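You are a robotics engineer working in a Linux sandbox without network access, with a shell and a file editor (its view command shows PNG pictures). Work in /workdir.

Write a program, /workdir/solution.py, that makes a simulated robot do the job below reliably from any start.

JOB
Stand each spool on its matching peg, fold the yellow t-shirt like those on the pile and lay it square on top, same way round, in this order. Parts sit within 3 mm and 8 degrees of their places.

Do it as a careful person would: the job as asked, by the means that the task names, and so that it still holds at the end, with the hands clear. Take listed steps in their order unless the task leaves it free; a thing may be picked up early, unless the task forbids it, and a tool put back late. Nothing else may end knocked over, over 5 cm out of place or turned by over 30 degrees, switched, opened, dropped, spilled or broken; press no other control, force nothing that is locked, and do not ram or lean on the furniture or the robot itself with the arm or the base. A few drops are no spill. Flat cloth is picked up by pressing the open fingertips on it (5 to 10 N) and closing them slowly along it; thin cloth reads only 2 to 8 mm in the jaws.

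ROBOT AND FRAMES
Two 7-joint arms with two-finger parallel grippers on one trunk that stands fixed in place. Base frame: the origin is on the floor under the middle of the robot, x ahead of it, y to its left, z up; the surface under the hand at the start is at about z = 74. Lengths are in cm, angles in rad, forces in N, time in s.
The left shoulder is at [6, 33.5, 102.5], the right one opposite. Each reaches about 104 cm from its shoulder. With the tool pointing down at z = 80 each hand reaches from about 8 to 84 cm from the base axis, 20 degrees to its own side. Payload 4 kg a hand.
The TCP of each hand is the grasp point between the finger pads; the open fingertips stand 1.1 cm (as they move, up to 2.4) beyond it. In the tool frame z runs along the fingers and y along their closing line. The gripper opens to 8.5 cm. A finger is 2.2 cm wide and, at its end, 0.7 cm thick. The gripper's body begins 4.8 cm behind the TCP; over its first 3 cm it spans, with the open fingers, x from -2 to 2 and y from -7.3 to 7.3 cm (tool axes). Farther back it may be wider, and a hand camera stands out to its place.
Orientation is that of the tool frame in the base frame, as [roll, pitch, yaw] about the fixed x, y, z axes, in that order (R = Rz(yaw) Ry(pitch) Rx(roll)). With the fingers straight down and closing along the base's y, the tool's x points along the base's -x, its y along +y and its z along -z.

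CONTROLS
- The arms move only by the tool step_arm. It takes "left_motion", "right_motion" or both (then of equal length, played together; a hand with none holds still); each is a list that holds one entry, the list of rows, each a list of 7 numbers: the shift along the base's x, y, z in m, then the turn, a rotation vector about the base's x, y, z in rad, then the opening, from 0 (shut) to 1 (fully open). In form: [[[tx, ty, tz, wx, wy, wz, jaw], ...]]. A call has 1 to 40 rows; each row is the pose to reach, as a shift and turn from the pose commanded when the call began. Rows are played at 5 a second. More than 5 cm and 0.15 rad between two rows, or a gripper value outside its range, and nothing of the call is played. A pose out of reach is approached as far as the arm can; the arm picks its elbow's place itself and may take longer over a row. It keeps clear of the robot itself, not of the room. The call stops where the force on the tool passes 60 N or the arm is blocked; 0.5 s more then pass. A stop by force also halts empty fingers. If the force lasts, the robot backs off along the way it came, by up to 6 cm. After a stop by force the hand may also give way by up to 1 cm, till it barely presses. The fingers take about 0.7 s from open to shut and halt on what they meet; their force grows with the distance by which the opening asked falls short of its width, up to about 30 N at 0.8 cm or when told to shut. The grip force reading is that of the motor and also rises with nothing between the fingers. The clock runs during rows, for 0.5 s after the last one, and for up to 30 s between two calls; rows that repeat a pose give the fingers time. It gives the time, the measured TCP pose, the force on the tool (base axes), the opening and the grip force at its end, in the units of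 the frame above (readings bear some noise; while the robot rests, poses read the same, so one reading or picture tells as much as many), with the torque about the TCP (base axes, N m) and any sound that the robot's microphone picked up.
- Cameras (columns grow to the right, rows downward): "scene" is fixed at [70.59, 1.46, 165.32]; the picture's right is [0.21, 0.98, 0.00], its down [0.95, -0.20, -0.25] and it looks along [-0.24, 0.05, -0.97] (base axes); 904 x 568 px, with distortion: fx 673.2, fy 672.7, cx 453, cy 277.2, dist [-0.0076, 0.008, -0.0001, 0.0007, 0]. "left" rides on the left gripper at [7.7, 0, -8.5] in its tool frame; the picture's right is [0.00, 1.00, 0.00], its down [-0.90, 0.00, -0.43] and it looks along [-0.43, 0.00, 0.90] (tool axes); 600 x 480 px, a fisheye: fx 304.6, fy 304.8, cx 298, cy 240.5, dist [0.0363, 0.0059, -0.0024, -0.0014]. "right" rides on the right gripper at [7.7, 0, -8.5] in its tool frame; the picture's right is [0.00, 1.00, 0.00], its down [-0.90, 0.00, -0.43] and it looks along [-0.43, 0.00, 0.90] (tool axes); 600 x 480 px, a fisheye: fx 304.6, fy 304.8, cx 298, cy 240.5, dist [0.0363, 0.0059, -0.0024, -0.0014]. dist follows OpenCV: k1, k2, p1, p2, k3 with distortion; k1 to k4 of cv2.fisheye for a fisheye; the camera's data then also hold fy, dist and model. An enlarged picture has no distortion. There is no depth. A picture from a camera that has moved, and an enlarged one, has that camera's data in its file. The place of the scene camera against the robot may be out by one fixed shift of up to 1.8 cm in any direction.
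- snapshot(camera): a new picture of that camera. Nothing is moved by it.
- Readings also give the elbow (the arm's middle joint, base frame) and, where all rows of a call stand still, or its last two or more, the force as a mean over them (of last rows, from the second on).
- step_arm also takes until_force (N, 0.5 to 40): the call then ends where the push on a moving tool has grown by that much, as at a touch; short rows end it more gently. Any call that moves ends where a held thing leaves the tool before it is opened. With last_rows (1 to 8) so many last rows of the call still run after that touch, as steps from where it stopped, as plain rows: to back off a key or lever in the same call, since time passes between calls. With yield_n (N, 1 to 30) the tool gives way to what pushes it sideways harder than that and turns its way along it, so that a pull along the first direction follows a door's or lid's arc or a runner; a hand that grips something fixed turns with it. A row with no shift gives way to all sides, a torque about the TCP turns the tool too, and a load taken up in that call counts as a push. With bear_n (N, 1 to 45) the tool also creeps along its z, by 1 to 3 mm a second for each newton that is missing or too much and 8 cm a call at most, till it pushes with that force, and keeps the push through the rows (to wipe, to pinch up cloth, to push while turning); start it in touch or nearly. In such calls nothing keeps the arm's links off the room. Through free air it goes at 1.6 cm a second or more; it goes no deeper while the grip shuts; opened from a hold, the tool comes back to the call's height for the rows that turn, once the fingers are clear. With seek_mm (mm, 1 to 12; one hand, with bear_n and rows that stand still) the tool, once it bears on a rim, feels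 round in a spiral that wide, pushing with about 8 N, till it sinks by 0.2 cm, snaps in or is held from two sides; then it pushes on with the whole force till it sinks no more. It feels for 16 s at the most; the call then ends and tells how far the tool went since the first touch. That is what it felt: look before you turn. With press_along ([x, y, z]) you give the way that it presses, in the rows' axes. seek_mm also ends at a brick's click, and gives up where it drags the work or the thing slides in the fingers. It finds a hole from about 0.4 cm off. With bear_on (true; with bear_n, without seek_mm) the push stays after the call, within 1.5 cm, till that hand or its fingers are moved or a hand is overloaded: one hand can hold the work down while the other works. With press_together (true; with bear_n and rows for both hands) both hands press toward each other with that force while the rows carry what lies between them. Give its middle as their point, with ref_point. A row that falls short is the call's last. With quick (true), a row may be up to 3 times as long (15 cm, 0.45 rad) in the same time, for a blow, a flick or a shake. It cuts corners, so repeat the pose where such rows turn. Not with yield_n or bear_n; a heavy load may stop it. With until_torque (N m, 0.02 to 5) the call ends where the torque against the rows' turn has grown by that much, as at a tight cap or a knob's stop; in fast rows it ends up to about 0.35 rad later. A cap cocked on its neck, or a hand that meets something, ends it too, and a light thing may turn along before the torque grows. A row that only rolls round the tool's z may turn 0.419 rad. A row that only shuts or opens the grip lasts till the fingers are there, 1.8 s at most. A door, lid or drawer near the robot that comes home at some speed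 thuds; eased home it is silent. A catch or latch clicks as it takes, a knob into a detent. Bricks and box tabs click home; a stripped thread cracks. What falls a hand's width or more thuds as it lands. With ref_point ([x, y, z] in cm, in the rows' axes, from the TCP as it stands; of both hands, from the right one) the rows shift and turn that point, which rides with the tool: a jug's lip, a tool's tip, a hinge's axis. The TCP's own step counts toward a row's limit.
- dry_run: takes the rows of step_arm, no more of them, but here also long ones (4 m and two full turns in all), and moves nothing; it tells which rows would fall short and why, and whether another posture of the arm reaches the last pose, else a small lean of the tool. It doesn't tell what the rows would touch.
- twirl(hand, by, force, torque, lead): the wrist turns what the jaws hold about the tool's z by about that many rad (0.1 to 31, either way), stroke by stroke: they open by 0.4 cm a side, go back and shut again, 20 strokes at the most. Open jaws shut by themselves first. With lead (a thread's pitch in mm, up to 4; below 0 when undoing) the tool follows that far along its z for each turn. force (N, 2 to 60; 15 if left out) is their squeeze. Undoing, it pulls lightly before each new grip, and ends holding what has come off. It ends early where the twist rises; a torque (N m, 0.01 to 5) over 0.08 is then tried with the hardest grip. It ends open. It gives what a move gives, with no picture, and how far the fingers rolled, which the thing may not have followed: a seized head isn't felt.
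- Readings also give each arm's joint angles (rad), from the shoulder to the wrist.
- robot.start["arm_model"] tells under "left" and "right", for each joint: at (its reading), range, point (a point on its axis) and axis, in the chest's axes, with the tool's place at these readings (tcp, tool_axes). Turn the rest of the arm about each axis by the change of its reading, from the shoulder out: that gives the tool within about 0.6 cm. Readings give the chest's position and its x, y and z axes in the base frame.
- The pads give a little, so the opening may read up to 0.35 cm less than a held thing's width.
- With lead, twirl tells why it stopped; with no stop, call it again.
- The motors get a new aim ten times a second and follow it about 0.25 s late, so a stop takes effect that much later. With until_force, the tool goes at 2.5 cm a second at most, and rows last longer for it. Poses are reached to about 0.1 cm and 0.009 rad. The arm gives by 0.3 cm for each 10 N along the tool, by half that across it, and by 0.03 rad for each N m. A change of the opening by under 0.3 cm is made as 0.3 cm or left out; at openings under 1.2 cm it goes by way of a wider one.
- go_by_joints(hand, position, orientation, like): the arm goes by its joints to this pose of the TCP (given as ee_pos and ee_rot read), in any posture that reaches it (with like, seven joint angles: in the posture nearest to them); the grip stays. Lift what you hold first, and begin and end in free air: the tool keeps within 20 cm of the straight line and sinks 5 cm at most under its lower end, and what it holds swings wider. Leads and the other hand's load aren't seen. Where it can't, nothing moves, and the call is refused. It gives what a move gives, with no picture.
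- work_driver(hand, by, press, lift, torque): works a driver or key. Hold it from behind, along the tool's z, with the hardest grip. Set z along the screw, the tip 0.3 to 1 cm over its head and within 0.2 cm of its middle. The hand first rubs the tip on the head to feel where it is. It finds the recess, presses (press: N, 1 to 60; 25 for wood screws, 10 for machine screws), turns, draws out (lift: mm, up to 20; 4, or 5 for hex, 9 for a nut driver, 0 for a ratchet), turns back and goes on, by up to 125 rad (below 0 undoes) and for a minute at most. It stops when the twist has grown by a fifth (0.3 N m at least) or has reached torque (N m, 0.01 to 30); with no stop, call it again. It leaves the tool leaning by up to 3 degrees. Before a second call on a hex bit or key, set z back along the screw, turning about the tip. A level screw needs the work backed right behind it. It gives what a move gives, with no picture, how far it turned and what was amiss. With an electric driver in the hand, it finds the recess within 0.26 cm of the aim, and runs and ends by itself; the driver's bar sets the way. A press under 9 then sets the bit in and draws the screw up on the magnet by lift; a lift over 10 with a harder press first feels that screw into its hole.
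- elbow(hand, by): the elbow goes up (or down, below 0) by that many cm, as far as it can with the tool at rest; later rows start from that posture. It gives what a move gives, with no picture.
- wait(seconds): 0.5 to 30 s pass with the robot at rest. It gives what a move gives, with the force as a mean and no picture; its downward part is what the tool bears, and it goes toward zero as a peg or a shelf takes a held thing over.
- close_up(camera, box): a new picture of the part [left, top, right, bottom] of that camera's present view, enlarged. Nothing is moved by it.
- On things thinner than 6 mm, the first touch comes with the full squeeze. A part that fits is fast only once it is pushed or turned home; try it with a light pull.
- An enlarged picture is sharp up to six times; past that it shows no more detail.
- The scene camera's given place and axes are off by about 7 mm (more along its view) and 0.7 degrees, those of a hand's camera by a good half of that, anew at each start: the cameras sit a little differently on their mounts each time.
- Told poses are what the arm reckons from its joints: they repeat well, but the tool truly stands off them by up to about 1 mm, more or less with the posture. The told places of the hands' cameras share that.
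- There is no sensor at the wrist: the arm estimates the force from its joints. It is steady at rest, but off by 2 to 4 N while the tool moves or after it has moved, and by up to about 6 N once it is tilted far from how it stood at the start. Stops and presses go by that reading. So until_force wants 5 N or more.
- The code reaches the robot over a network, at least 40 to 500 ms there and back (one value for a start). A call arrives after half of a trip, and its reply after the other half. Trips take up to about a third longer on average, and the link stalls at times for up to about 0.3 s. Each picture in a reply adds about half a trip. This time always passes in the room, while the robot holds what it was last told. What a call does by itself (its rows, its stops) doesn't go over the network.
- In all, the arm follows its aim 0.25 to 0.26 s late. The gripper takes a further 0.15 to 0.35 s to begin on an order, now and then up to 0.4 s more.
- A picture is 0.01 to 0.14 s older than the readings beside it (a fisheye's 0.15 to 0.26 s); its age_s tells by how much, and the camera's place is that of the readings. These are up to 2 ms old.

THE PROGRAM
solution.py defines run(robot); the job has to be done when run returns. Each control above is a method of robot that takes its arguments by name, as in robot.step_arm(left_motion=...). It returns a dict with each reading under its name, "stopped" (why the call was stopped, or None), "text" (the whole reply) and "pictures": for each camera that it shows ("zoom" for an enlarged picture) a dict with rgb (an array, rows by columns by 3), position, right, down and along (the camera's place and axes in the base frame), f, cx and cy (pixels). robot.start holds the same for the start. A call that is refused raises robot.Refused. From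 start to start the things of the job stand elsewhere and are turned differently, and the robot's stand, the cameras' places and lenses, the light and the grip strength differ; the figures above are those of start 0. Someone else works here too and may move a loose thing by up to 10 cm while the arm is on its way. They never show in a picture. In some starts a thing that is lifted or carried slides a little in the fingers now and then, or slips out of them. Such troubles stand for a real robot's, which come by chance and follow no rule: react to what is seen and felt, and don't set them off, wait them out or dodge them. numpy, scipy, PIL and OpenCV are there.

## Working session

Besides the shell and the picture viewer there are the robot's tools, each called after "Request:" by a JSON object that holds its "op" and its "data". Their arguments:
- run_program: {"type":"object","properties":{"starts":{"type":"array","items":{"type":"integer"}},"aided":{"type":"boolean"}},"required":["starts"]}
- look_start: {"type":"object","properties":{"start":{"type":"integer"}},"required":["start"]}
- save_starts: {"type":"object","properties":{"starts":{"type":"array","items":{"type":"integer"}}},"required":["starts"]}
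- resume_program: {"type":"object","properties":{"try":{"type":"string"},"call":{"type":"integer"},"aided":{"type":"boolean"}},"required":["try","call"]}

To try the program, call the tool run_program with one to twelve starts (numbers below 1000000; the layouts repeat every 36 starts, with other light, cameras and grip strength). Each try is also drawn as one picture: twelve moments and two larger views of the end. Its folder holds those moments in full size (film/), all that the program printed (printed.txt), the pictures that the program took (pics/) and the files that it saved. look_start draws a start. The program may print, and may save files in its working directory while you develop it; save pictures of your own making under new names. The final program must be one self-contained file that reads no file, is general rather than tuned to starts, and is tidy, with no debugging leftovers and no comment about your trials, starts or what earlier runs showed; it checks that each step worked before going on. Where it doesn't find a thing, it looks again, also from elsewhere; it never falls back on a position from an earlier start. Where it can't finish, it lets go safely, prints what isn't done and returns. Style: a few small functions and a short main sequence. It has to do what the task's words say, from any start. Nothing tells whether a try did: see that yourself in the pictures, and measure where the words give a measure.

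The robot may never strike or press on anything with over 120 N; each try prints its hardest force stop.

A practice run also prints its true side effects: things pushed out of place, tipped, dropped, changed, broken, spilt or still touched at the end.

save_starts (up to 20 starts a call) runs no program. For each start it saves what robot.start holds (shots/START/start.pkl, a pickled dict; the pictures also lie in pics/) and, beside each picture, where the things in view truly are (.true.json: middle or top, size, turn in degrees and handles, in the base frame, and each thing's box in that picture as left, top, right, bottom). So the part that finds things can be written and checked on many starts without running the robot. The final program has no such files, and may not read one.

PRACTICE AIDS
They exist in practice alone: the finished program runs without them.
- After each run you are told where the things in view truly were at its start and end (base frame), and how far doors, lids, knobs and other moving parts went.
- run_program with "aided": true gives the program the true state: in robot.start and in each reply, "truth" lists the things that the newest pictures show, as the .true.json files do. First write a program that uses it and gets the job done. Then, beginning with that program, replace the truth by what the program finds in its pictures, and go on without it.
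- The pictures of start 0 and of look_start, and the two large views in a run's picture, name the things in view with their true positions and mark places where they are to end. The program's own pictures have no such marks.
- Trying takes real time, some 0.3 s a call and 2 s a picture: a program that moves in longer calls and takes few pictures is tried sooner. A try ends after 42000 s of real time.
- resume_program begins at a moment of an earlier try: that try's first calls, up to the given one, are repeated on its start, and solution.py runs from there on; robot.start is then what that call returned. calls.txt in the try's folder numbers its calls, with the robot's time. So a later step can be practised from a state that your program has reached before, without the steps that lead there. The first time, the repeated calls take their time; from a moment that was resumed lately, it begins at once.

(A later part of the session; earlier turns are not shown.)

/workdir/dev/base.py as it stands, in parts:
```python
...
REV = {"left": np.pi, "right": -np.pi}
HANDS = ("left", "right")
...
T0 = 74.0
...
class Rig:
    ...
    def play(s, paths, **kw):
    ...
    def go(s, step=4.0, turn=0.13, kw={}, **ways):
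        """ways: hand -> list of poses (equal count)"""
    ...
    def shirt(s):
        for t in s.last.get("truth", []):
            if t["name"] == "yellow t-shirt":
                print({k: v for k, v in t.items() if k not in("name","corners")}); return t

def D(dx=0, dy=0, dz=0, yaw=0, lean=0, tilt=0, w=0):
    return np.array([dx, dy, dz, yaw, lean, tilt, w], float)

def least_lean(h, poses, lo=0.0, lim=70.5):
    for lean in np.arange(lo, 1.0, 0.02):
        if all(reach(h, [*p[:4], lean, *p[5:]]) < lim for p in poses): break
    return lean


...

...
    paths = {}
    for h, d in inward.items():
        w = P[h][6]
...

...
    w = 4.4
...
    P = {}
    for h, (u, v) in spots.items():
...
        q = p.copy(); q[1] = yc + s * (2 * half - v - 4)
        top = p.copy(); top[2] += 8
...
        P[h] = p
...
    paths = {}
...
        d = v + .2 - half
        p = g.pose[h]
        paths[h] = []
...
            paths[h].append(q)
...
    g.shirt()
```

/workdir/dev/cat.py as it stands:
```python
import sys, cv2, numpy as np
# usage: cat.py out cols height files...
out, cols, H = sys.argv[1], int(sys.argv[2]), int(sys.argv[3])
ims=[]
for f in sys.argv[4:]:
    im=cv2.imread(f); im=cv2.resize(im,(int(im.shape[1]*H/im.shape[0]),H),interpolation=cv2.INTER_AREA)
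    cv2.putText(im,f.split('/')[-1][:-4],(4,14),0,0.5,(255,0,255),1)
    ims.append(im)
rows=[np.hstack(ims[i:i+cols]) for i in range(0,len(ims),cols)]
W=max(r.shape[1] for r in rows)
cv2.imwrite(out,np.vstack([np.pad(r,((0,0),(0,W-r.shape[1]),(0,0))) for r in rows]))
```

```bash
cd /workdir; R=$(ls -d runs/* | tail -1); cut -c1-130 $R/printed.txt | head -48; cd $R/pics; python3 /workdir/dev/cat.py /workdir/dev/o.jpg 4 330 $(ls *zoom.png)
```

```text
rows 25 real 7 clock 6.3  
   l tip [46.0, 8.0, 84.0] err ([0.02, -0.04, 0.04], 0.003) F [-0.1, 0.8, 0.4] w 3.32 g 0.1 
   r tip [50.0, -36.0, 84.0] err ([-0.06, 0.01, 0.05], 0.004) F [0.4, 0.2, 0.1] w 3.32 g 0.0
rows 3 real 2 clock 7.6  
   l tip [46.0, 8.0, 74.5] err ([0.03, 0.01, -0.03], 0.003) F [1.8, -0.5, 1.9] w 3.32 g 0.1 
   r tip [50.0, -36.0, 74.5] err ([-0.06, 0.03, -0.02], 0.004) F [1.7, -0.2, 1.9] w 3.32 g 0.0
rows 2 real 1 clock 8.7  
   l tip [46.0, 8.0, 74.1] err ([0.04, 0.01, 0.0], 0.003) F [1.5, 0.8, 1.2] w 3.32 g 0.2 
   r tip [50.0, -36.0, 74.1] err ([-0.03, 0.02, 0.01], 0.004) F [1.5, -0.2, 1.6] w 3.32 g 0.1
rows 2 real 1 clock 9.7  
   l tip [46.0, 8.0, 73.9] err ([0.03, 0.0, 0.06], 0.003) F [1.4, 0.6, 2.8] w 3.32 g 0.0 
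   r tip [50.0, -36.0, 73.9] err ([-0.01, 0.01, 0.09], 0.003) F [0.1, 0.0, 3.8] w 3.32 g 0.3
rows 2 real 2 clock 10.8  
   l tip [46.0, 8.0, 73.7] err ([0.03, 0.0, 0.26], 0.003) F [1.0, 0.9, 5.6] w 3.32 g 0.4 
   r tip [50.0, -36.0, 73.7] err ([-0.01, 0.02, 0.29], 0.0) F [-0.9, 0.2, 8.4] w 3.32 g 0.2
variant 2.2 2.0 3.4 0 73.9 1 8
rows 7 real 7 clock 12.9  
   l tip [49.2, -0.3, 73.9] err ([0.03, -0.08, 0.3], 0.003) F [2.4, -0.4, 5.4] w 3.36 g 0.3 
   r tip [49.2, -29.7, 73.9] err ([0.03, -0.01, 0.28], 0.009) F [-0.1, -0.2, 6.4] w 3.32 g 0.5
rows 9 real 31 clock 15.8  
   l tip [49.2, -1.85, 74.0] err ([0.13, 0.0, 0.29], 0.007) F [2.0, 2.5, 5.9] w 0.13 g 40.0 
   r tip [49.2, -28.15, 74.0] err ([0.09, -0.12, 0.27], 0.002) F [-0.6, -2.5, 7.5] w 0.13 g 0.6
rows 2 real 15 clock 17.9  
   l tip [49.2, -3.85, 76.4] err ([-0.02, -0.03, 0.03], 0.004) F [2.1, -1.8, -0.3] w 0.13 g 39.4 
   r tip [49.2, -26.15, 76.4] err ([0.01, -0.05, 0.01], 0.002) F [-0.6, -1.5, 0.2] w 0.0 g 32.6
rows 5 real 20 clock 20.7  
   l tip [49.2, 2.15, 77.0] err ([-0.04, 0.01, 0.07], 0.004) F [2.1, -1.3, -0.5] w 1.64 g 0.0 
   r tip [49.2, -32.15, 77.0] err ([0.03, -0.02, 0.05], 0.005) F [0.4, 0.4, -0.6] w 1.6 g 0.0
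variant 8.2 2.0 3.4 0.07 73.9 1 8
rows 6 real 8 clock 22.6  
   l tip [55.2, -0.3, 73.94] err ([0.07, -0.05, 0.22], 0.002) F [1.1, -1.6, 3.5] w 3.4 g 0.0 
   r tip [55.2, -29.7, 73.94] err ([0.08, -0.05, 0.22], 0.002) F [0.1, -1.0, 5.8] w 3.4 g 0.2
rows 9 real 32 clock 25.6  
   l tip [55.2, -1.85, 74.04] err ([0.05, -0.02, 0.21], 0.004) F [0.2, 0.6, 5.4] w 0.21 g 39.1 
   r tip [55.2, -28.15, 74.04] err ([0.06, -0.02, 0.19], 0.004) F [0.5, -3.7, 5.1] w 0.0 g 29.1
rows 2 real 12 clock 27.1  
   l tip [55.2, -3.85, 76.44] err ([0.04, -0.07, 0.04], 0.002) F [1.6, -0.4, 0.7] w 0.21 g 39.4 
   r tip [55.2, -26.15, 76.44] err ([0.01, -0.06, -0.0], 0.003) F [0.2, -0.7, -0.5] w 0.0 g 28.9
rows 5 real 18 clock 29.7  
   l tip [55.2, 2.15, 77.04] err ([0.0, 0.05, -0.0], 0.002) F [0.0, 0.1, 0.5] w 1.6 g 0.2 
   r tip [55.2, -32.15, 77.04] err ([0.02, -0.05, 0.02], 0.006) F [1.2, 1.3, -1.1] w 1.6 g 0.0
variant 14.2 3.4 3.0 0 73.9 1 8
rows 7 real 8 clock 31.8  
   l tip [61.2, -1.9, 73.9] err ([0.08, -0.03, 0.34], 0.005) F [1.9, -0.4, 5.2] w 3.0 g 0.6 
   r tip [61.2, -28.1, 73.9] err ([0.14, 0.0, 0.34], 0.005) F [-1.4, -0.3, 7.2] w 2.96 g 0.0
rows 9 real 29 clock 34.3  
   l tip [61.2, -3.25, 74.0] err ([0.13, -0.02, 0.29], 0.003) F [-0.8, 0.9, 4.6] w 0.27 g 15.9 
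   r tip [61.2, -26.75, 74.0] err ([0.14, -0.1, 0.3], 0.005) F [-1.6, -2.6, 5.6] w 0.0 g 0.1
```

View /workdir/dev/o.jpg

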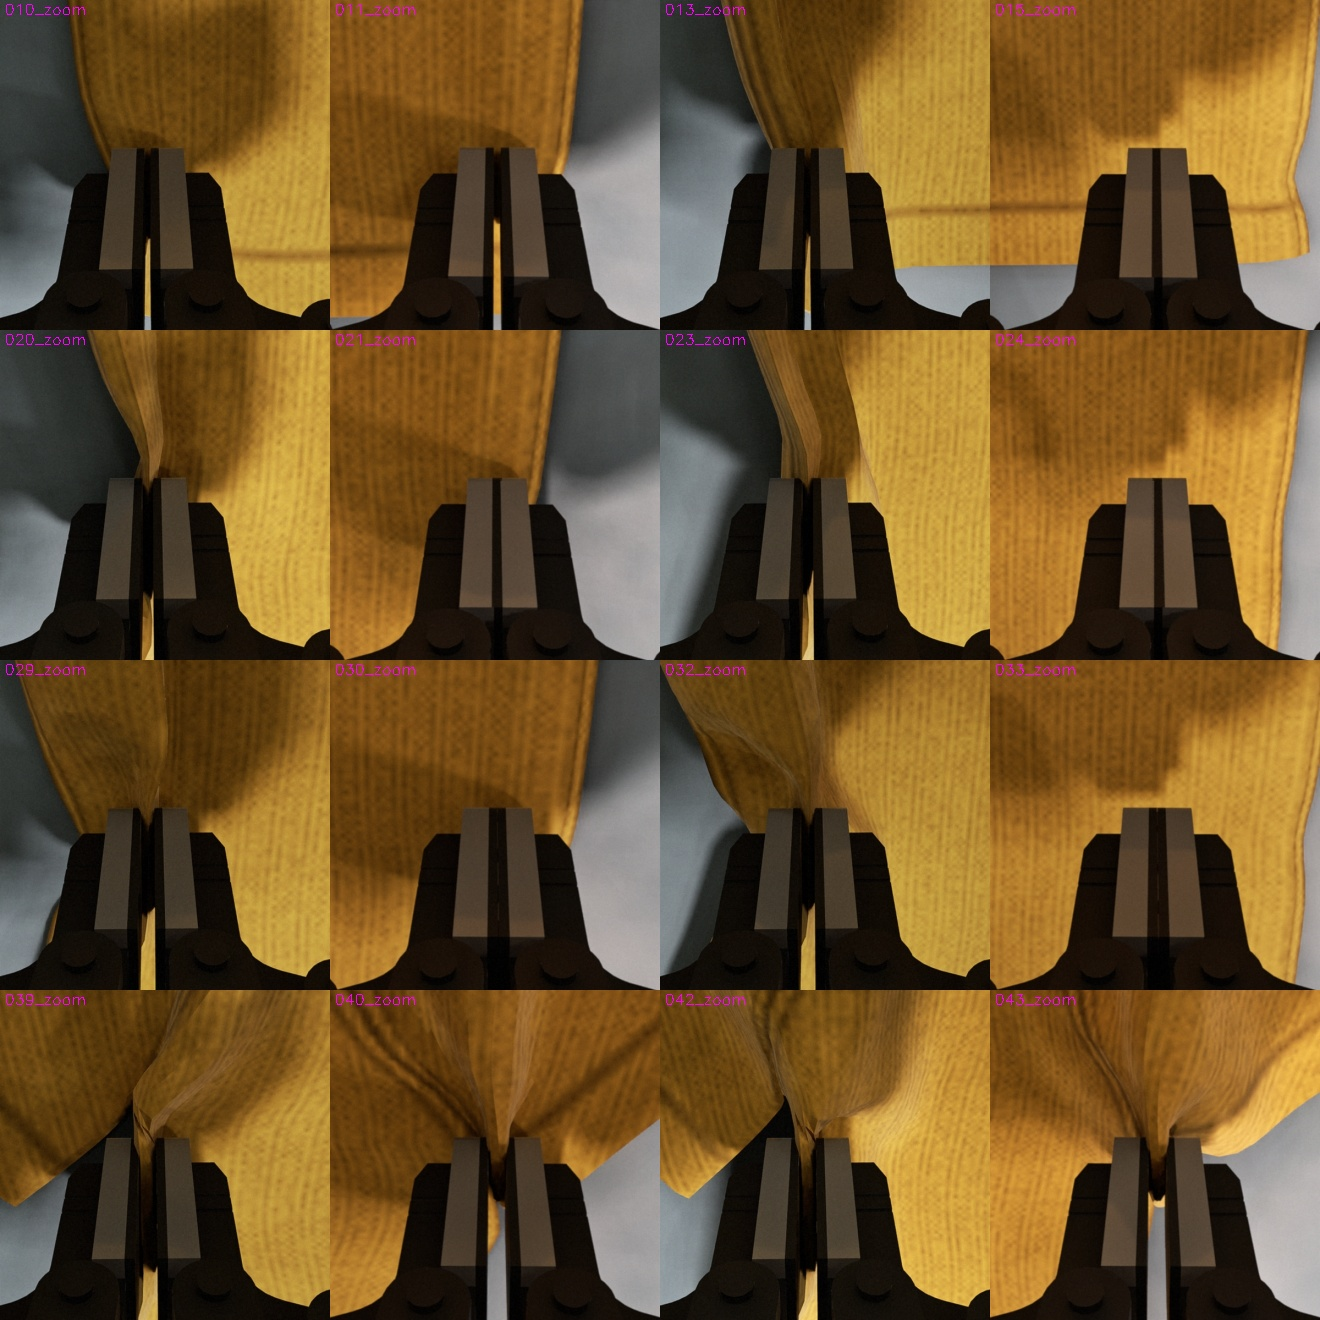

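```bash
cd /workdir; python3 - <<'E'
s=open('dev/base.py').read()
s=s[:s.index('def pinch(')]
s+='''
def snap(g, hands=HANDS, scene=True):
    for h in hands: g.r.snapshot(camera=h)
    if scene: g.r.close_up(camera="scene", box=[60,150,530,568])

def pinch(g, P, inward, follow=1.0, n=9):
    g.go(**{h: [P[h] + D(dz=7)] for h in P})
    g.go(**{h: [P[h] + D(dz=1.5), P[h] + D(dz=.6), P[h], P[h]] for h in P}, step=3)
    paths = {}
    for h, d in inward.items():
        w = P[h][6]
        paths[h] = [P[h] + D(d[0] * follow * f * (w - .4) / 2, d[1] * follow * f * (w - .4) / 2, .15 * f, w=-f * w) for f in [*np.linspace(0, 1 - 1.2 / w, n)[1:], 1, 1]]
    return g.play(paths)

def side_fold(g, x0, yc, s, half=9.0, zend=(1.3, 1.4)):
    w = 4.4
    spots = {"left": (2.2, 11.9), "right": (29.5, 19.6)}
    P = {}
    for h, (u, v) in spots.items():
        p = np.array([x0 + u, yc + s * (v + w / 2), T0 - .15, REV[h], 0, s * .04, w])
        q = p.copy(); q[1] = yc + s * (2 * half - v - 4)
        top = p.copy(); top[2] += 8
        p[4] = least_lean(h, [p, q, top], 0.5 if h == "left" and s > 0 else .3)
        P[h] = p
    pinch(g, P, {h: (0, -s) for h in HANDS})
    snap(g, scene=False)
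    paths = {}
    for (h, (u, v)), ze in zip(spots.items(), zend):
        d = v + .2 - half
        p = g.pose[h]
        paths[h] = []
        for t in np.linspace(0, np.pi, 13)[1:]:
            k = 1 - 0.1 * abs(np.sin(2 * t))
            q = p.copy(); q[1] = yc + s * (half + d * k * np.cos(t)); q[2] = T0 + .4 + (ze - .4) * t / np.pi + (d-.3) * k * np.sin(t)
            paths[h].append(q)
    g.play(paths)
    snap(g, scene=False)
    g.play({h: [g.pose[h] + D(w=2)] + [g.pose[h] + D(dy=-s * k, w=2) for k in (1, 2.5, 4, 5)] + [g.pose[h] + D(dy=-s * 5.5, dz=k, w=2) for k in (2, 5, 9)] for h in HANDS})
    snap(g, scene=False)
    g.shirt()
'''
open('dev/base.py','w').write(s)
E
cat dev/base.py > solution.py; cat >> solution.py <<'E'

def run(robot):
    g = Rig(robot)
    x0, yc = 47, -15
    g.go(left=[[45, 15, 95, REV["left"], .3, 0, 3.4]], right=[[68, -15, 95, REV["right"], .3, 0, 3.4]])
    side_fold(g, x0, yc, 1)
    side_fold(g, x0, yc, -1, zend=(1.3, 1.9))
    g.go(left=[[48, 5, 92, 1.5*np.pi, -.3, 0, 4.4]], right=[[55, -38, 92, -1.5*np.pi, -.3, 0, 4.4]])
    snap(g)
E
cat > dev/last.sh <<'E'
#!/bin/bash
# last.sh cols height pattern... : contact sheet of the newest run
R=$(ls -d /workdir/runs/* | tail -1); c=$1; h=$2; shift; shift
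cd $R/pics; f=""; for p in "$@"; do f="$f $(ls *$p*.png | grep -v '^000')"; done
python3 /workdir/dev/cat.py /workdir/dev/o.jpg $c $h $f; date
E
chmod +x dev/last.sh
```

```text
(no output)
```

Request:
{"op": "run_program", "data": {"starts": [7], "aided": true}}

```text
start 7: the program ran to its end; ended at 43 s after 27 calls; force stops 0; side effects: none; picture: runs/008_start7/film.png
truly, at the start (base frame, cm): red spool middle [56.0, 7.6, 76.0], turned -67.0 degrees; white spool middle [64.9, 13.3, 76.0], turned -54.0 degrees; blue spool middle [54.1, 14.2, 76.0], turned 58.0 degrees; orange spool middle [50.2, 31.0, 76.0], turned -147.0 degrees; green spool middle [77.7, 12.5, 76.0], turned -150.0 degrees; yellow t-shirt middle [67.5, -15.0, 74.2], its own corners (two of the hem, then the upper outer ends) [[47.0, -30.0, 74.2], [47.0, 0.1, 74.3], [77.6, 8.1, 74.3], [77.6, -38.0, 74.3]], the middle of its top edge [85.5, -15.0, 74.2], 100% lying open; spool holder middle [64.0, 24.5, 76.3], turned 0.0 degrees; folded green t-shirt middle [59.0, -51.8, 77.0], turned -110.0 degrees
truly, at the end (base frame, cm): red spool middle [56.0, 7.6, 76.0], turned -67.0 degrees; white spool middle [64.9, 13.3, 76.0], turned -54.0 degrees; blue spool middle [54.1, 14.2, 76.0], turned 58.0 degrees; orange spool middle [50.2, 31.0, 76.0], turned -147.0 degrees; green spool middle [77.7, 12.5, 76.0], turned -150.0 degrees; yellow t-shirt middle [67.4, -15.3, 74.7], its own corners (two of the hem, then the upper outer ends) [[47.5, -18.8, 75.7], [47.4, -12.8, 75.8], [76.5, -20.9, 75.2], [77.2, -10.9, 75.8]], the middle of its top edge [85.4, -14.9, 74.2], 55% lying open; folded green t-shirt middle [59.0, -51.8, 77.0], turned -110.0 degrees; folded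 blue t-shirt middle [59.3, -51.6, 75.0], turned -113.0 degrees; spool holder middle [64.0, 24.5, 76.3], turned 0.0 degrees
rr ([0.07, -0.03, 0.2], 0.004) F [0.5, -1.5, 7.9] w 4.33 g 0.1 
   r tip [76.5, 6.8, 73.85] err ([0.02, 0.05, 0.21], 0.005) F [-0.2, -0.8, 5.6] w 4.28 g 1.0
rows 10 real 42 clock 14.9  
   l tip [49.2, -2.9, 74.0] err ([0.14, 0.05, 0.27], 0.007) F [0.6, 2.7, 6.4] w 0.4 g 10.7 
   r tip [76.5, 4.8, 74.0] err ([0.04, 0.11, 0.25], 0.005) F [0.2, 2.0, 4.0] w 0.4 g 10.9
rows 12 real 41 clock 18.5  
   l tip [49.2, -9.1, 75.3] err ([0.03, -0.06, 0.03], 0.003) F [0.9, -0.8, 2.8] w 0.4 g 10.5 
   r tip [76.5, -16.8, 75.4] err ([0.07, -0.01, 0.05], 0.004) F [-0.8, -0.2, 1.4] w 0.4 g 11.2
rows 8 real 26 clock 21.7  
   l tip [49.2, -14.6, 84.3] err ([-0.01, 0.03, -0.01], 0.001) F [0.4, -0.1, 0.6] w 1.99 g 0.1 
   r tip [76.5, -22.3, 84.4] err ([-0.04, -0.05, -0.02], 0.005) F [1.4, -0.4, -0.2] w 1.99 g 0.1
{'centre': [67.4, -17.4, 74.4], 'top_z': 75.8, 'own_corners': [[47.1, -29.5, 74.2], [47.3, -12.3, 75.8], [76.6, -20.5, 75.3], [77.7, -37.5, 74.3]], 'lies_open': 0.79, 'neck': [85.5, -14.4, 74.2]}
rows 4 real 3 clock 24.5  
   l tip [49.2, -29.1, 80.85] err ([0.05, 0.01, -0.06], 0.005) F [0.9, -1.5, 0.6] w 4.41 g 0.1 
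   r tip [76.5, -36.8, 80.85] err ([0.07, 0.08, 0.01], 0.003) F [0.0, 0.3, 0.4] w 4.43 g 0.1
rows 5 real 9 clock 26.2  
   l tip [49.2, -29.1, 73.85] err ([0.02, -0.04, 0.21], 0.004) F [0.7, -0.7, 4.4] w 4.43 g 0.6 
   r tip [76.5, -36.8, 73.85] err ([0.06, 0.05, 0.16], 0.004) F [-1.1, -0.1, 4.1] w 4.43 g 0.2
rows 10 real 38 clock 29.4  
   l tip [49.2, -27.1, 74.0] err ([0.04, -0.16, 0.29], 0.004) F [0.4, -4.1, 5.0] w 0.36 g 7.9 
   r tip [76.5, -34.8, 74.0] err ([0.13, 0.01, 0.25], 0.009) F [0.4, -1.3, 3.0] w 0.4 g 10.6
rows 12 real 49 clock 32.9  
   l tip [49.2, -20.9, 75.3] err ([-0.0, -0.02, 0.04], 0.004) F [0.6, -0.2, 2.7] w 0.36 g 7.8 
   r tip [76.5, -13.2, 75.9] err ([0.09, 0.15, 0.03], 0.005) F [-0.4, 0.0, 1.5] w 0.4 g 10.8
rows 8 real 33 clock 36.8  
   l tip [49.2, -15.4, 84.3] err ([0.07, -0.01, -0.06], 0.004) F [1.1, 0.2, 1.9] w 1.95 g 0.0 
   r tip [76.5, -7.7, 84.9] err ([0.05, -0.02, -0.11], 0.003) F [-0.5, 0.6, 2.5] w 1.99 g 0.1
{'centre': [67.4, -15.3, 74.7], 'top_z': 76.4, 'own_corners': [[47.5, -18.8, 75.7], [47.4, -12.8, 75.8], [76.5, -20.9, 75.2], [77.2, -10.9, 75.8]], 'lies_open': 0.55, 'neck': [85.4, -14.9, 74.2]}
rows 14 real 6 clock 42.1  
   l tip [48.0, 5.0, 92.0] err ([0.0, 0.01, 0.02], 0.004) F [-0.6, -0.3, -1.0] w 4.37 g 0.0 
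   r tip [55.0, -38.0, 92.0] err ([-0.01, -0.04, 0.02], 0.006) F [1.1, 1.6, -0.8] w 4.47 g 0.1
```

```bash
cd /workdir; R=$(ls -d runs/* | tail -1); grep -A2 "rows 10" $R/printed.txt | cut -c1-130; tail -1 $R/calls.txt; dev/last.sh 5 290 left right zoom
```

```text
rows 10 real 42 clock 14.9  
   l tip [49.2, -2.9, 74.0] err ([0.14, 0.05, 0.27], 0.007) F [0.6, 2.7, 6.4] w 0.4 g 10.7 
   r tip [76.5, 4.8, 74.0] err ([0.04, 0.11, 0.25], 0.005) F [0.2, 2.0, 4.0] w 0.4 g 10.9
--
rows 10 real 38 clock 29.4  
   l tip [49.2, -27.1, 74.0] err ([0.04, -0.16, 0.29], 0.004) F [0.4, -4.1, 5.0] w 0.36 g 7.9 
   r tip [76.5, -34.8, 74.0] err ([0.13, 0.01, 0.25], 0.009) F [0.4, -1.3, 3.0] w 0.4 g 10.6
27 42.7 s close_up
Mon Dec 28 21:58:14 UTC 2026
```

View /workdir/dev/o.jpg

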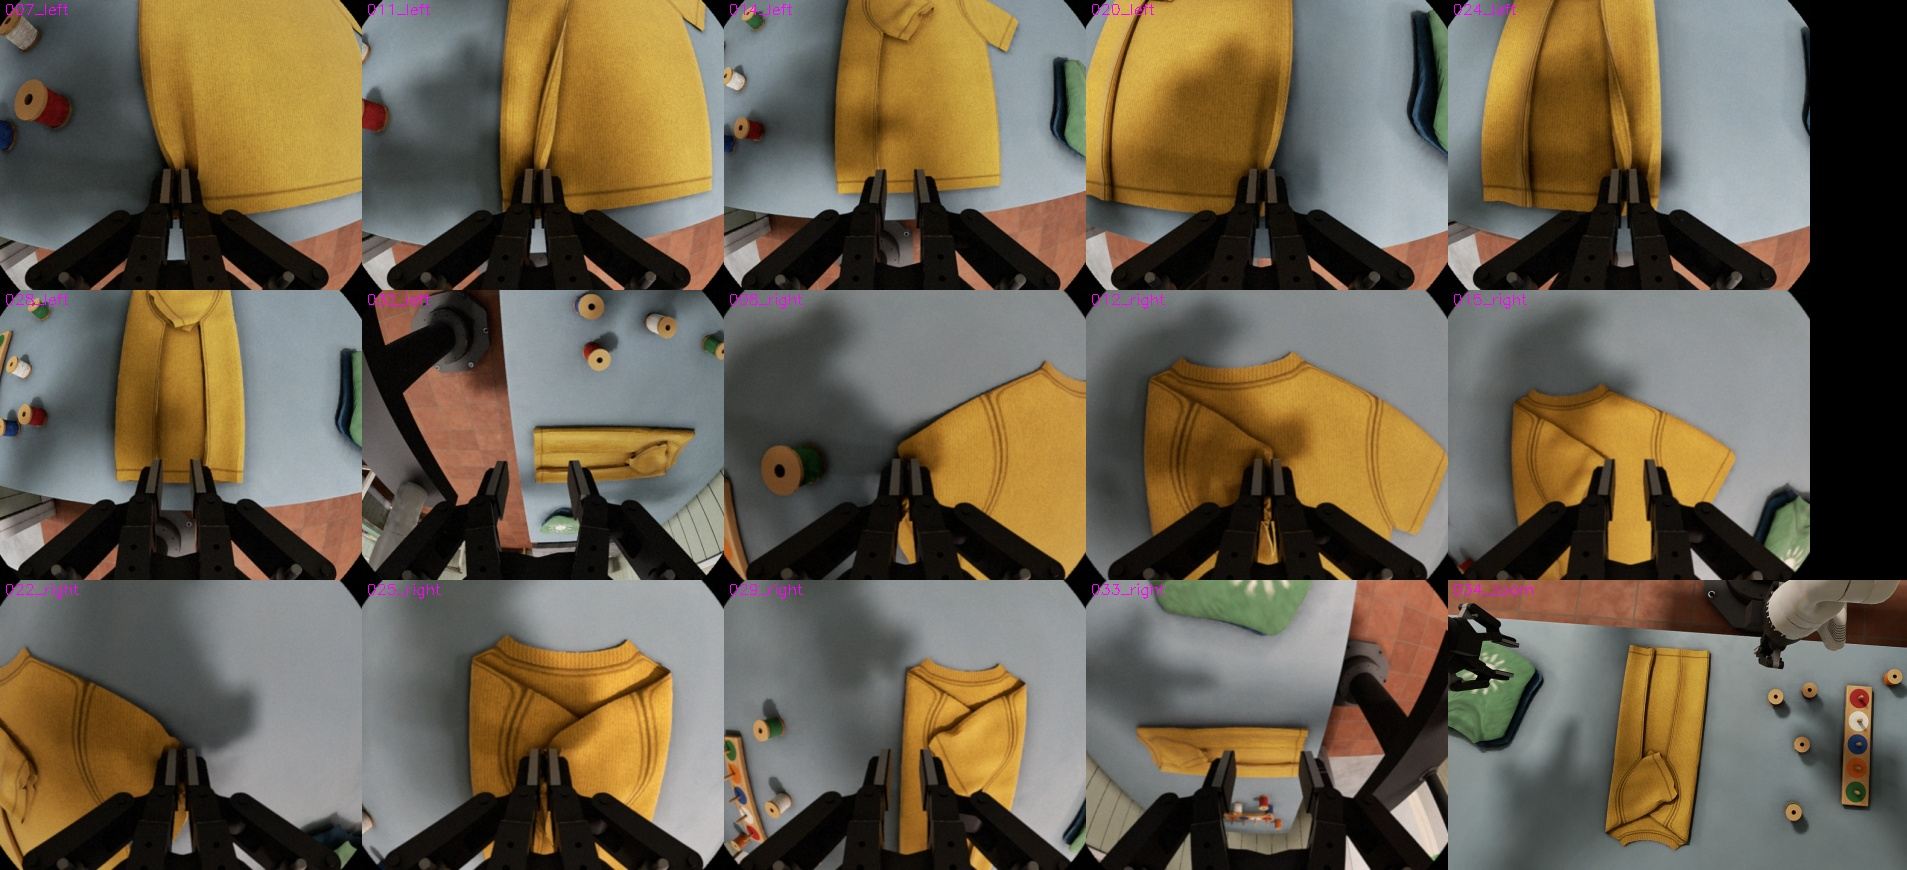

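```bash
cd /workdir; cat >> dev/base.py <<'E'

def half_fold(g, x0, yc, xf=48.6):
    w, e = 4.6, 3.4
    S = {"left": 1, "right": -1}
    P = {h: np.array([x0 + e - w / 2, yc + 6 * s, T0 - .05, 1.5 * np.pi * s, -.3, .08 * s, w]) for h, s in S.items()}
    pinch(g, P, {h: (1, 0) for h in HANDS})
    snap(g)
    R = 19.1 - e
    P = dict(g.pose)
    def at(x, z): return {h: np.array([x, P[h][1], z, *P[h][3:]]) for h in HANDS}
    t0 = .35
    way = [at(P["left"][0] - 2, T0 + 1.5), at(xf - R * np.cos(t0), T0 + .5 + R * np.sin(t0))]
    g.go(**{h: [p[h] for p in way] for h in HANDS}, step=2)
    snap(g); g.shirt()
    way = []
    for t in np.linspace(t0, np.pi, 21)[1:]:
        k = 1 - .08 * min(1, (t - t0) / .5) - .04 * abs(np.sin(2 * t)) * (t > 1.57)
        way.append(at(xf - R * k * np.cos(t), T0 + .5 + R * k * np.sin(t) + 2.3 * max(0, t / 1.57 - 1)))
    g.play({h: [p[h] for p in way[:10]] for h in HANDS})
    snap(g); g.shirt()
    g.play({h: [p[h] for p in way[10:]] for h in HANDS})
    snap(g); g.shirt()
    g.play({h: [g.pose[h] + D(w=2.5)] + [g.pose[h] + D(dx=k, dz=.2, w=2.5) for k in (1, 2.5, 4, 5)] + [g.pose[h] + D(dx=5.5, dz=k, w=2.5) for k in (2, 5, 9)] for h in HANDS})
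    snap(g, scene=False)
    g.shirt()
E
cat dev/base.py > solution.py; cat >> solution.py <<'E'

def run(robot):
    g = Rig(robot)
    half_fold(g, 47.3, -15)
    g.go(left=[[48, 25, 92, None, 0, 0, 4.4]], right=[[52, -38, 92, -1.5*np.pi, -.3, 0, 4.4]])
    snap(g)
E
```

```text
(no output)
```

Request:
{"op": "resume_program", "data": {"try": "008_start7", "call": 27, "aided": true}}

```text
start 7: the program ran to its end; ended at 69 s after 25 calls; force stops 0; side effects: none; picture: runs/009_start7/film.png
truly, at the start (base frame, cm): red spool middle [56.0, 7.6, 76.0], turned -67.0 degrees; white spool middle [64.9, 13.3, 76.0], turned -54.0 degrees; blue spool middle [54.1, 14.2, 76.0], turned 58.0 degrees; orange spool middle [50.2, 31.0, 76.0], turned -147.0 degrees; green spool middle [77.7, 12.5, 76.0], turned -150.0 degrees; yellow t-shirt middle [67.5, -15.0, 74.2], its own corners (two of the hem, then the upper outer ends) [[47.0, -30.0, 74.2], [47.0, 0.1, 74.3], [77.6, 8.1, 74.3], [77.6, -38.0, 74.3]], the middle of its top edge [85.5, -15.0, 74.2], 100% lying open; spool holder middle [64.0, 24.5, 76.3], turned 0.0 degrees; folded green t-shirt middle [59.0, -51.8, 77.0], turned -110.0 degrees
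truly, at the end (base frame, cm): red spool middle [56.0, 7.6, 76.0], turned -67.0 degrees; white spool middle [64.9, 13.3, 76.0], turned -54.0 degrees; blue spool middle [54.1, 14.2, 76.0], turned 58.0 degrees; orange spool middle [50.2, 31.0, 76.0], turned -147.0 degrees; green spool middle [77.7, 12.5, 76.0], turned -150.0 degrees; yellow t-shirt middle [58.1, -15.3, 75.2], its own corners (two of the hem, then the upper outer ends) [[68.4, -18.7, 75.3], [68.8, -12.4, 74.6], [58.8, -20.9, 74.8], [59.5, -10.8, 75.3]], the middle of its top edge [67.6, -14.9, 74.2], 27% lying open; folded green t-shirt middle [59.0, -51.8, 77.0], turned -110.0 degrees; folded blue t-shirt middle [59.3, -51.6, 75.0], turned -113.0 degrees; spool holder middle [64.0, 24.5, 76.3], turned 0.0 degrees
9.0, 80.95] err ([0.02, -0.02, -0.01], 0.006) F [1.3, -0.7, 1.1] w 4.68 g 0.0 
   r tip [48.4, -21.0, 80.95] err ([0.03, -0.04, -0.08], 0.007) F [0.6, -0.3, 0.4] w 4.47 g 0.0
rows 5 real 11 clock 46.9  
   l tip [48.4, -9.0, 73.95] err ([0.03, -0.03, 0.12], 0.005) F [1.0, -0.2, 6.2] w 4.68 g 0.7 
   r tip [48.4, -21.0, 73.95] err ([0.06, -0.08, 0.13], 0.008) F [-0.5, -0.8, 6.0] w 4.51 g 0.8
rows 10 real 49 clock 50.1  
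   l tip [50.5, -9.0, 74.1] err ([0.03, -0.14, 0.31], 0.006) F [-0.5, -1.8, 9.2] w 0.61 g 17.1 
   r tip [50.5, -21.0, 74.1] err ([-0.01, 0.05, 0.3], 0.003) F [-2.7, -1.0, 7.1] w 0.71 g 18.3
rows 10 real 45 clock 53.5  
   l tip [33.85, -9.0, 79.88] err ([0.01, 0.02, 0.01], 0.004) F [0.2, -1.3, 0.7] w 0.53 g 39.7 
   r tip [33.85, -21.0, 79.88] err ([-0.01, 0.0, 0.0], 0.003) F [1.3, 1.2, -0.2] w 0.67 g 18.6
{'centre': [50.0, -15.3, 75.7], 'top_z': 82.1, 'own_corners': [[32.7, -18.6, 81.4], [32.4, -11.8, 81.2], [58.8, -20.9, 75.2], [59.4, -10.9, 75.8]], 'lies_open': 0.5, 'neck': [67.6, -14.9, 74.2]}
rows 10 real 43 clock 57.1  
   l tip [51.08, -9.0, 88.77] err ([0.02, -0.03, -0.07], 0.005) F [0.9, 1.2, 0.9] w 0.53 g 39.6 
   r tip [51.08, -21.0, 88.77] err ([0.04, -0.06, -0.11], 0.005) F [-1.5, 1.4, -0.6] w 0.67 g 18.2
{'centre': [54.4, -15.3, 78.1], 'top_z': 90.9, 'own_corners': [[50.0, -18.7, 90.2], [49.6, -12.0, 89.9], [58.8, -20.9, 75.1], [59.4, -10.9, 75.8]], 'lies_open': 0.29, 'neck': [67.6, -14.9, 74.2]}
rows 10 real 41 clock 60.5  
   l tip [63.04, -9.0, 76.8] err ([0.05, 0.02, -0.04], 0.006) F [0.1, -2.1, 1.8] w 0.53 g 39.6 
   r tip [63.04, -21.0, 76.8] err ([0.07, -0.03, -0.09], 0.005) F [-0.3, 0.7, 1.3] w 0.67 g 17.8
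{'centre': [57.8, -15.3, 75.3], 'top_z': 78.9, 'own_corners': [[62.0, -18.6, 78.2], [61.6, -11.9, 77.9], [58.8, -20.9, 74.7], [59.5, -10.8, 75.2]], 'lies_open': 0.27, 'neck': [67.6, -14.9, 74.2]}
rows 8 real 41 clock 64.1  
   l tip [68.54, -9.0, 85.8] err ([0.05, -0.0, -0.01], 0.002) F [-0.7, -1.2, 0.7] w 2.52 g 0.1 
   r tip [68.54, -21.0, 85.8] err ([0.02, -0.03, -0.03], 0.002) F [0.4, 0.5, -0.1] w 2.48 g 0.0
{'centre': [58.1, -15.3, 75.2], 'top_z': 77.9, 'own_corners': [[68.4, -18.7, 75.3], [68.8, -12.4, 74.6], [58.8, -20.9, 74.8], [59.5, -10.8, 75.3]], 'lies_open': 0.27, 'neck': [67.6, -14.9, 74.2]}
rows 11 real 5 clock 68.5  
   l tip [48.0, 25.0, 92.0] err ([0.06, -0.03, -0.01], 0.008) F [1.0, -1.5, 0.9] w 4.51 g 0.0 
   r tip [52.0, -38.0, 92.0] err ([0.04, 0.0, -0.03], 0.005) F [-0.1, 1.5, 0.1] w 4.41 g 0.1
```

```bash
cd /workdir; R=$(ls -d runs/* | tail -1); head -12 $R/printed.txt | cut -c1-130; tail -1 $R/calls.txt; dev/last.sh 6 270 left right zoom
```

```text
rows 6 real 3 clock 45.2  
   l tip [48.4, -9.0, 80.95] err ([0.02, -0.02, -0.01], 0.006) F [1.3, -0.7, 1.1] w 4.68 g 0.0 
   r tip [48.4, -21.0, 80.95] err ([0.03, -0.04, -0.08], 0.007) F [0.6, -0.3, 0.4] w 4.47 g 0.0
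rows 5 real 11 clock 46.9  
   l tip [48.4, -9.0, 73.95] err ([0.03, -0.03, 0.12], 0.005) F [1.0, -0.2, 6.2] w 4.68 g 0.7 
   r tip [48.4, -21.0, 73.95] err ([0.06, -0.08, 0.13], 0.008) F [-0.5, -0.8, 6.0] w 4.51 g 0.8
rows 10 real 49 clock 50.1  
   l tip [50.5, -9.0, 74.1] err ([0.03, -0.14, 0.31], 0.006) F [-0.5, -1.8, 9.2] w 0.61 g 17.1 
   r tip [50.5, -21.0, 74.1] err ([-0.01, 0.05, 0.3], 0.003) F [-2.7, -1.0, 7.1] w 0.71 g 18.3
rows 10 real 45 clock 53.5  
   l tip [33.85, -9.0, 79.88] err ([0.01, 0.02, 0.01], 0.004) F [0.2, -1.3, 0.7] w 0.53 g 39.7 
   r tip [33.85, -21.0, 79.88] err ([-0.01, 0.0, 0.0], 0.003) F [1.3, 1.2, -0.2] w 0.67 g 18.6
52 69.1 s close_up
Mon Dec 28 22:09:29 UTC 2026
```

View /workdir/dev/o.jpg

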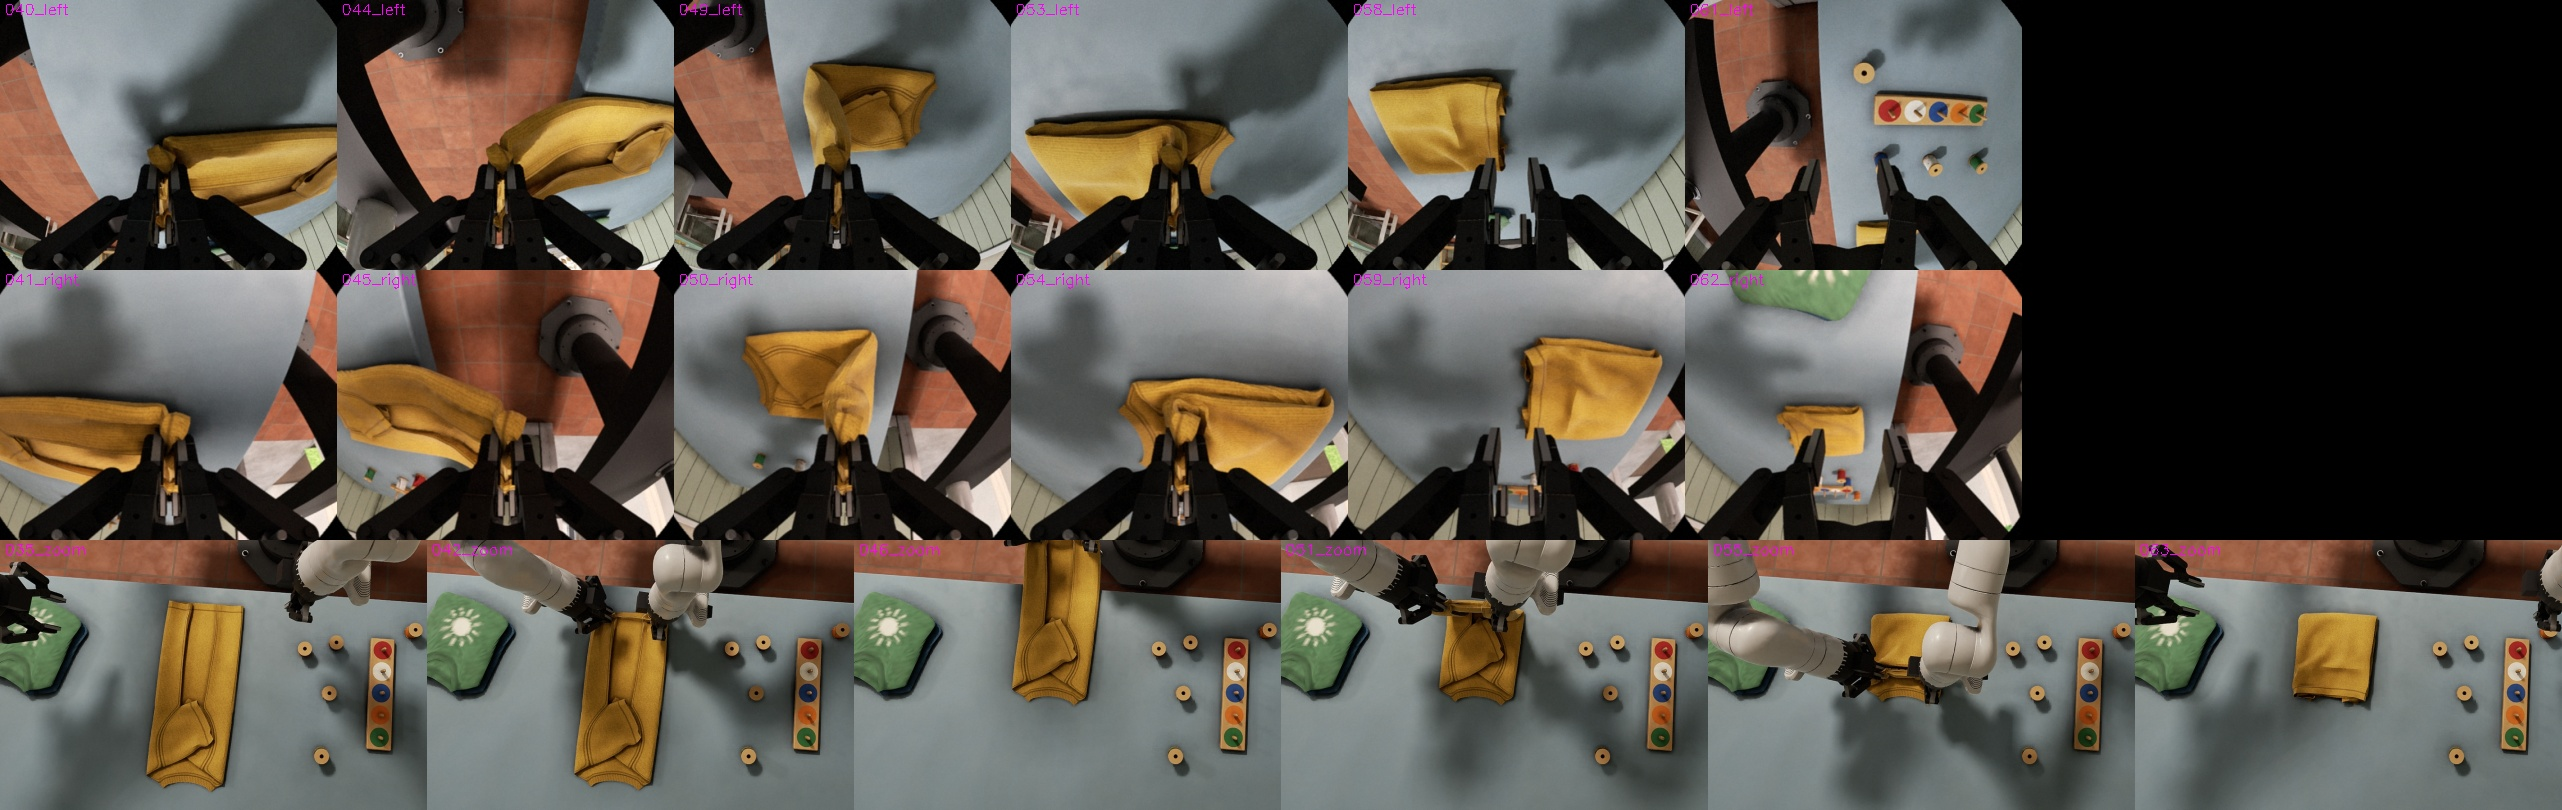

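```bash
cd /workdir; cat >> dev/base.py <<'E'

def lift_packet(g, xf, yc, e=3.6, w=4.8, depth=0.0):
    P = {"right": np.array([xf + e - w / 2, yc, T0 + depth, -1.5 * np.pi, 0, -.08, w])}
    pinch(g, P, {"right": (1, 0)})
    side(g)
    p = g.pose["right"]
    L = 20.2 - e
    g.go(right=[p + D(dx=L * (1 - np.cos(t)) * .9, dz=L * np.sin(t) * .95) for t in np.linspace(0, 1.57, 6)[1:]] + [[p[0] + L*.9, None, T0 + 26, None, None, 0, None]], step=3)
    side(g); g.shirt()

def side(g, box=[200, 120, 400, 320]):
    g.r.close_up(camera="left", box=box)

def lay_packet(g, c, turn, e=3.6, top=78.0, drag=2.0):
    L = 20.2 - e
    a = np.array([np.cos(turn), np.sin(turn)])
    def at(s, z, tilt): return np.array([*(np.array(c) + a * s), z, -.5 * np.pi + turn, 0, tilt, 0])
    g.go(right=[at(10 + drag, top + L + 4, .3)], step=3)
    side(g); g.shirt()
    way = [at(10 + drag, top + L + .5, .3)]
    for f in np.linspace(0, 1, 9)[1:]:
        t = f * np.pi / 2
        k = 1 - .1 * np.sin(2 * t)
        way.append(at(10 + drag * (1 - f) - L * k * np.sin(t), top + .5 + 1.2 * f + L * k * np.cos(t), .3 + .4 * f))
    g.go(right=way[:5], step=2); side(g)
    g.go(right=way[5:], step=2); side(g); g.shirt()
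    g.r.snapshot(camera="right")
    p = g.pose["right"]
    g.play({"right": [p + D(w=2, dz=.3)] + [p + D(*(-a * k), dz=.3, w=2) for k in (1, 2.5, 4, 5)] + [p + D(*(-a * 5.5), dz=k, w=2) for k in (2, 5, 9)]})
    side(g); g.shirt()
    g.go(right=[[c[0] - 5, c[1], 100, 0, 0, 0, 8.5]])
    g.r.snapshot(camera="right")
    g.r.close_up(camera="right", box=[150, 120, 450, 400])
E
cat dev/base.py > solution.py; cat >> solution.py <<'E'

def run(robot):
    g = Rig(robot)
    g.go(left=[[56, 12, 92, np.pi/2, 1.5, 0, 8.5]])
    lift_packet(g, 48.5, -15.2)
    lay_packet(g, (59, -51.8), np.radians(-20))
    snap(g, hands=())
E
```

```text
(no output)
```

Request:
{"op": "resume_program", "data": {"try": "009_start7", "call": 52, "aided": true}}

```text
start 7: the program ran to its end; ended at 111 s after 20 calls; force stops 0; side effects: none; picture: runs/010_start7/film.png
truly, at the start (base frame, cm): red spool middle [56.0, 7.6, 76.0], turned -67.0 degrees; white spool middle [64.9, 13.3, 76.0], turned -54.0 degrees; blue spool middle [54.1, 14.2, 76.0], turned 58.0 degrees; orange spool middle [50.2, 31.0, 76.0], turned -147.0 degrees; green spool middle [77.7, 12.5, 76.0], turned -150.0 degrees; yellow t-shirt middle [67.5, -15.0, 74.2], its own corners (two of the hem, then the upper outer ends) [[47.0, -30.0, 74.2], [47.0, 0.1, 74.3], [77.6, 8.1, 74.3], [77.6, -38.0, 74.3]], the middle of its top edge [85.5, -15.0, 74.2], 100% lying open; spool holder middle [64.0, 24.5, 76.3], turned 0.0 degrees; folded green t-shirt middle [59.0, -51.8, 77.0], turned -110.0 degrees
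truly, at the end (base frame, cm): red spool middle [56.0, 7.6, 76.0], turned -67.0 degrees; white spool middle [64.9, 13.3, 76.0], turned -54.0 degrees; blue spool middle [54.1, 14.2, 76.0], turned 58.0 degrees; orange spool middle [50.2, 31.0, 76.0], turned -147.0 degrees; green spool middle [77.7, 12.5, 76.0], turned -150.0 degrees; yellow t-shirt middle [59.8, -51.6, 79.7], its own corners (two of the hem, then the upper outer ends) [[70.8, -49.2, 77.8], [67.1, -60.0, 78.4], [62.5, -46.2, 81.2], [60.0, -56.1, 79.8]], the middle of its top edge [69.0, -54.9, 78.4], 26% lying open; spool holder middle [64.0, 24.5, 76.3], turned 0.0 degrees; folded green t-shirt middle [59.0, -51.8, 77.0], turned -110.0 degrees; folded blue t-shirt middle [59.3, -51.6, 75.0], turned -113.0 degrees
rows 27 real 7 clock 75.3  
   l tip [56.0, 12.0, 92.0] err ([-0.07, 0.07, 0.03], 0.01) F [-2.4, 0.5, 1.0] w 8.53 g 0.0
rows 7 real 4 clock 78.1  
   r tip [49.7, -15.2, 81.0] err ([0.06, -0.11, 0.07], 0.007) F [0.1, 0.9, 0.3] w 4.72 g 0.0
rows 5 real 12 clock 79.8  
   r tip [49.7, -15.2, 74.0] err ([0.12, -0.11, 0.29], 0.003) F [-1.1, -1.0, 8.6] w 4.72 g 0.7
rows 10 real 55 clock 83.2  
   r tip [51.9, -15.2, 74.15] err ([0.06, -0.03, 0.49], 0.005) F [-3.8, 0.1, 11.0] w 0.36 g 39.7
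rows 14 real 63 clock 87.6  
   r tip [66.84, -15.2, 100.0] err ([0.02, 0.02, 0.02], 0.006) F [0.4, -0.3, 0.6] w 0.36 g 40.3
{'centre': [66.6, -15.7, 92.5], 'top_z': 101.9, 'own_corners': [[68.0, -19.7, 83.0], [69.2, -13.4, 81.6], [63.5, -19.3, 92.1], [67.3, -12.3, 90.6]], 'lies_open': 0.1, 'neck': [68.7, -16.6, 82.4]}
rows 22 real 67 clock 92.9  
   r tip [70.28, -55.9, 98.6] err ([0.08, 0.08, -0.03], 0.002) F [0.1, 0.0, 0.5] w 0.32 g 39.5
{'centre': [71.0, -55.5, 90.7], 'top_z': 100.1, 'own_corners': [[71.9, -52.0, 80.3], [68.6, -57.5, 79.3], [75.6, -53.2, 90.5], [69.4, -58.5, 89.0]], 'lies_open': 0.1, 'neck': [70.2, -54.6, 80.8]}
rows 10 real 42 clock 95.8  
   r tip [59.41, -51.95, 89.66] err ([0.04, 0.01, 0.12], 0.005) F [2.1, -1.0, 0.4] w 0.32 g 39.9
rows 8 real 41 clock 98.3  
   r tip [52.8, -49.54, 79.7] err ([-0.03, 0.01, 0.01], 0.007) F [0.9, -0.4, 1.4] w 0.32 g 39.7
{'centre': [59.8, -51.6, 79.7], 'top_z': 82.5, 'own_corners': [[70.9, -49.2, 78.1], [67.2, -60.0, 78.5], [62.4, -46.3, 81.3], [60.1, -56.1, 79.8]], 'lies_open': 0.25, 'neck': [69.0, -55.0, 78.4]}
rows 8 real 88 clock 104.6  
   r tip [47.63, -47.66, 88.7] err ([0.0, 0.01, 0.05], 0.006) F [-0.1, 0.3, 0.2] w 2.04 g 0.0
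{'centre': [59.8, -51.6, 79.7], 'top_z': 82.1, 'own_corners': [[70.8, -49.2, 77.8], [67.1, -60.0, 78.4], [62.5, -46.2, 81.2], [60.0, -56.1, 79.8]], 'lies_open': 0.26, 'neck': [69.0, -54.9, 78.4]}
rows 16 real 8 clock 110.2  
   r tip [54.0, -51.8, 100.0] err ([0.04, -0.03, -0.02], 0.006) F [-1.1, -0.1, -0.8] w 8.53 g 0.1
```

```bash
cd /workdir; R=$(ls -d runs/* | tail -1); head -8 $R/printed.txt | cut -c1-130; tail -1 $R/calls.txt; dev/last.sh 4 330 zoom right
```

```text
rows 27 real 7 clock 75.3  
   l tip [56.0, 12.0, 92.0] err ([-0.07, 0.07, 0.03], 0.01) F [-2.4, 0.5, 1.0] w 8.53 g 0.0
rows 7 real 4 clock 78.1  
   r tip [49.7, -15.2, 81.0] err ([0.06, -0.11, 0.07], 0.007) F [0.1, 0.9, 0.3] w 4.72 g 0.0
rows 5 real 12 clock 79.8  
   r tip [49.7, -15.2, 74.0] err ([0.12, -0.11, 0.29], 0.003) F [-1.1, -1.0, 8.6] w 4.72 g 0.7
rows 10 real 55 clock 83.2  
   r tip [51.9, -15.2, 74.15] err ([0.06, -0.03, 0.49], 0.005) F [-3.8, 0.1, 11.0] w 0.36 g 39.7
72 110.9 s close_up
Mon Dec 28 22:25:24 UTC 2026
```

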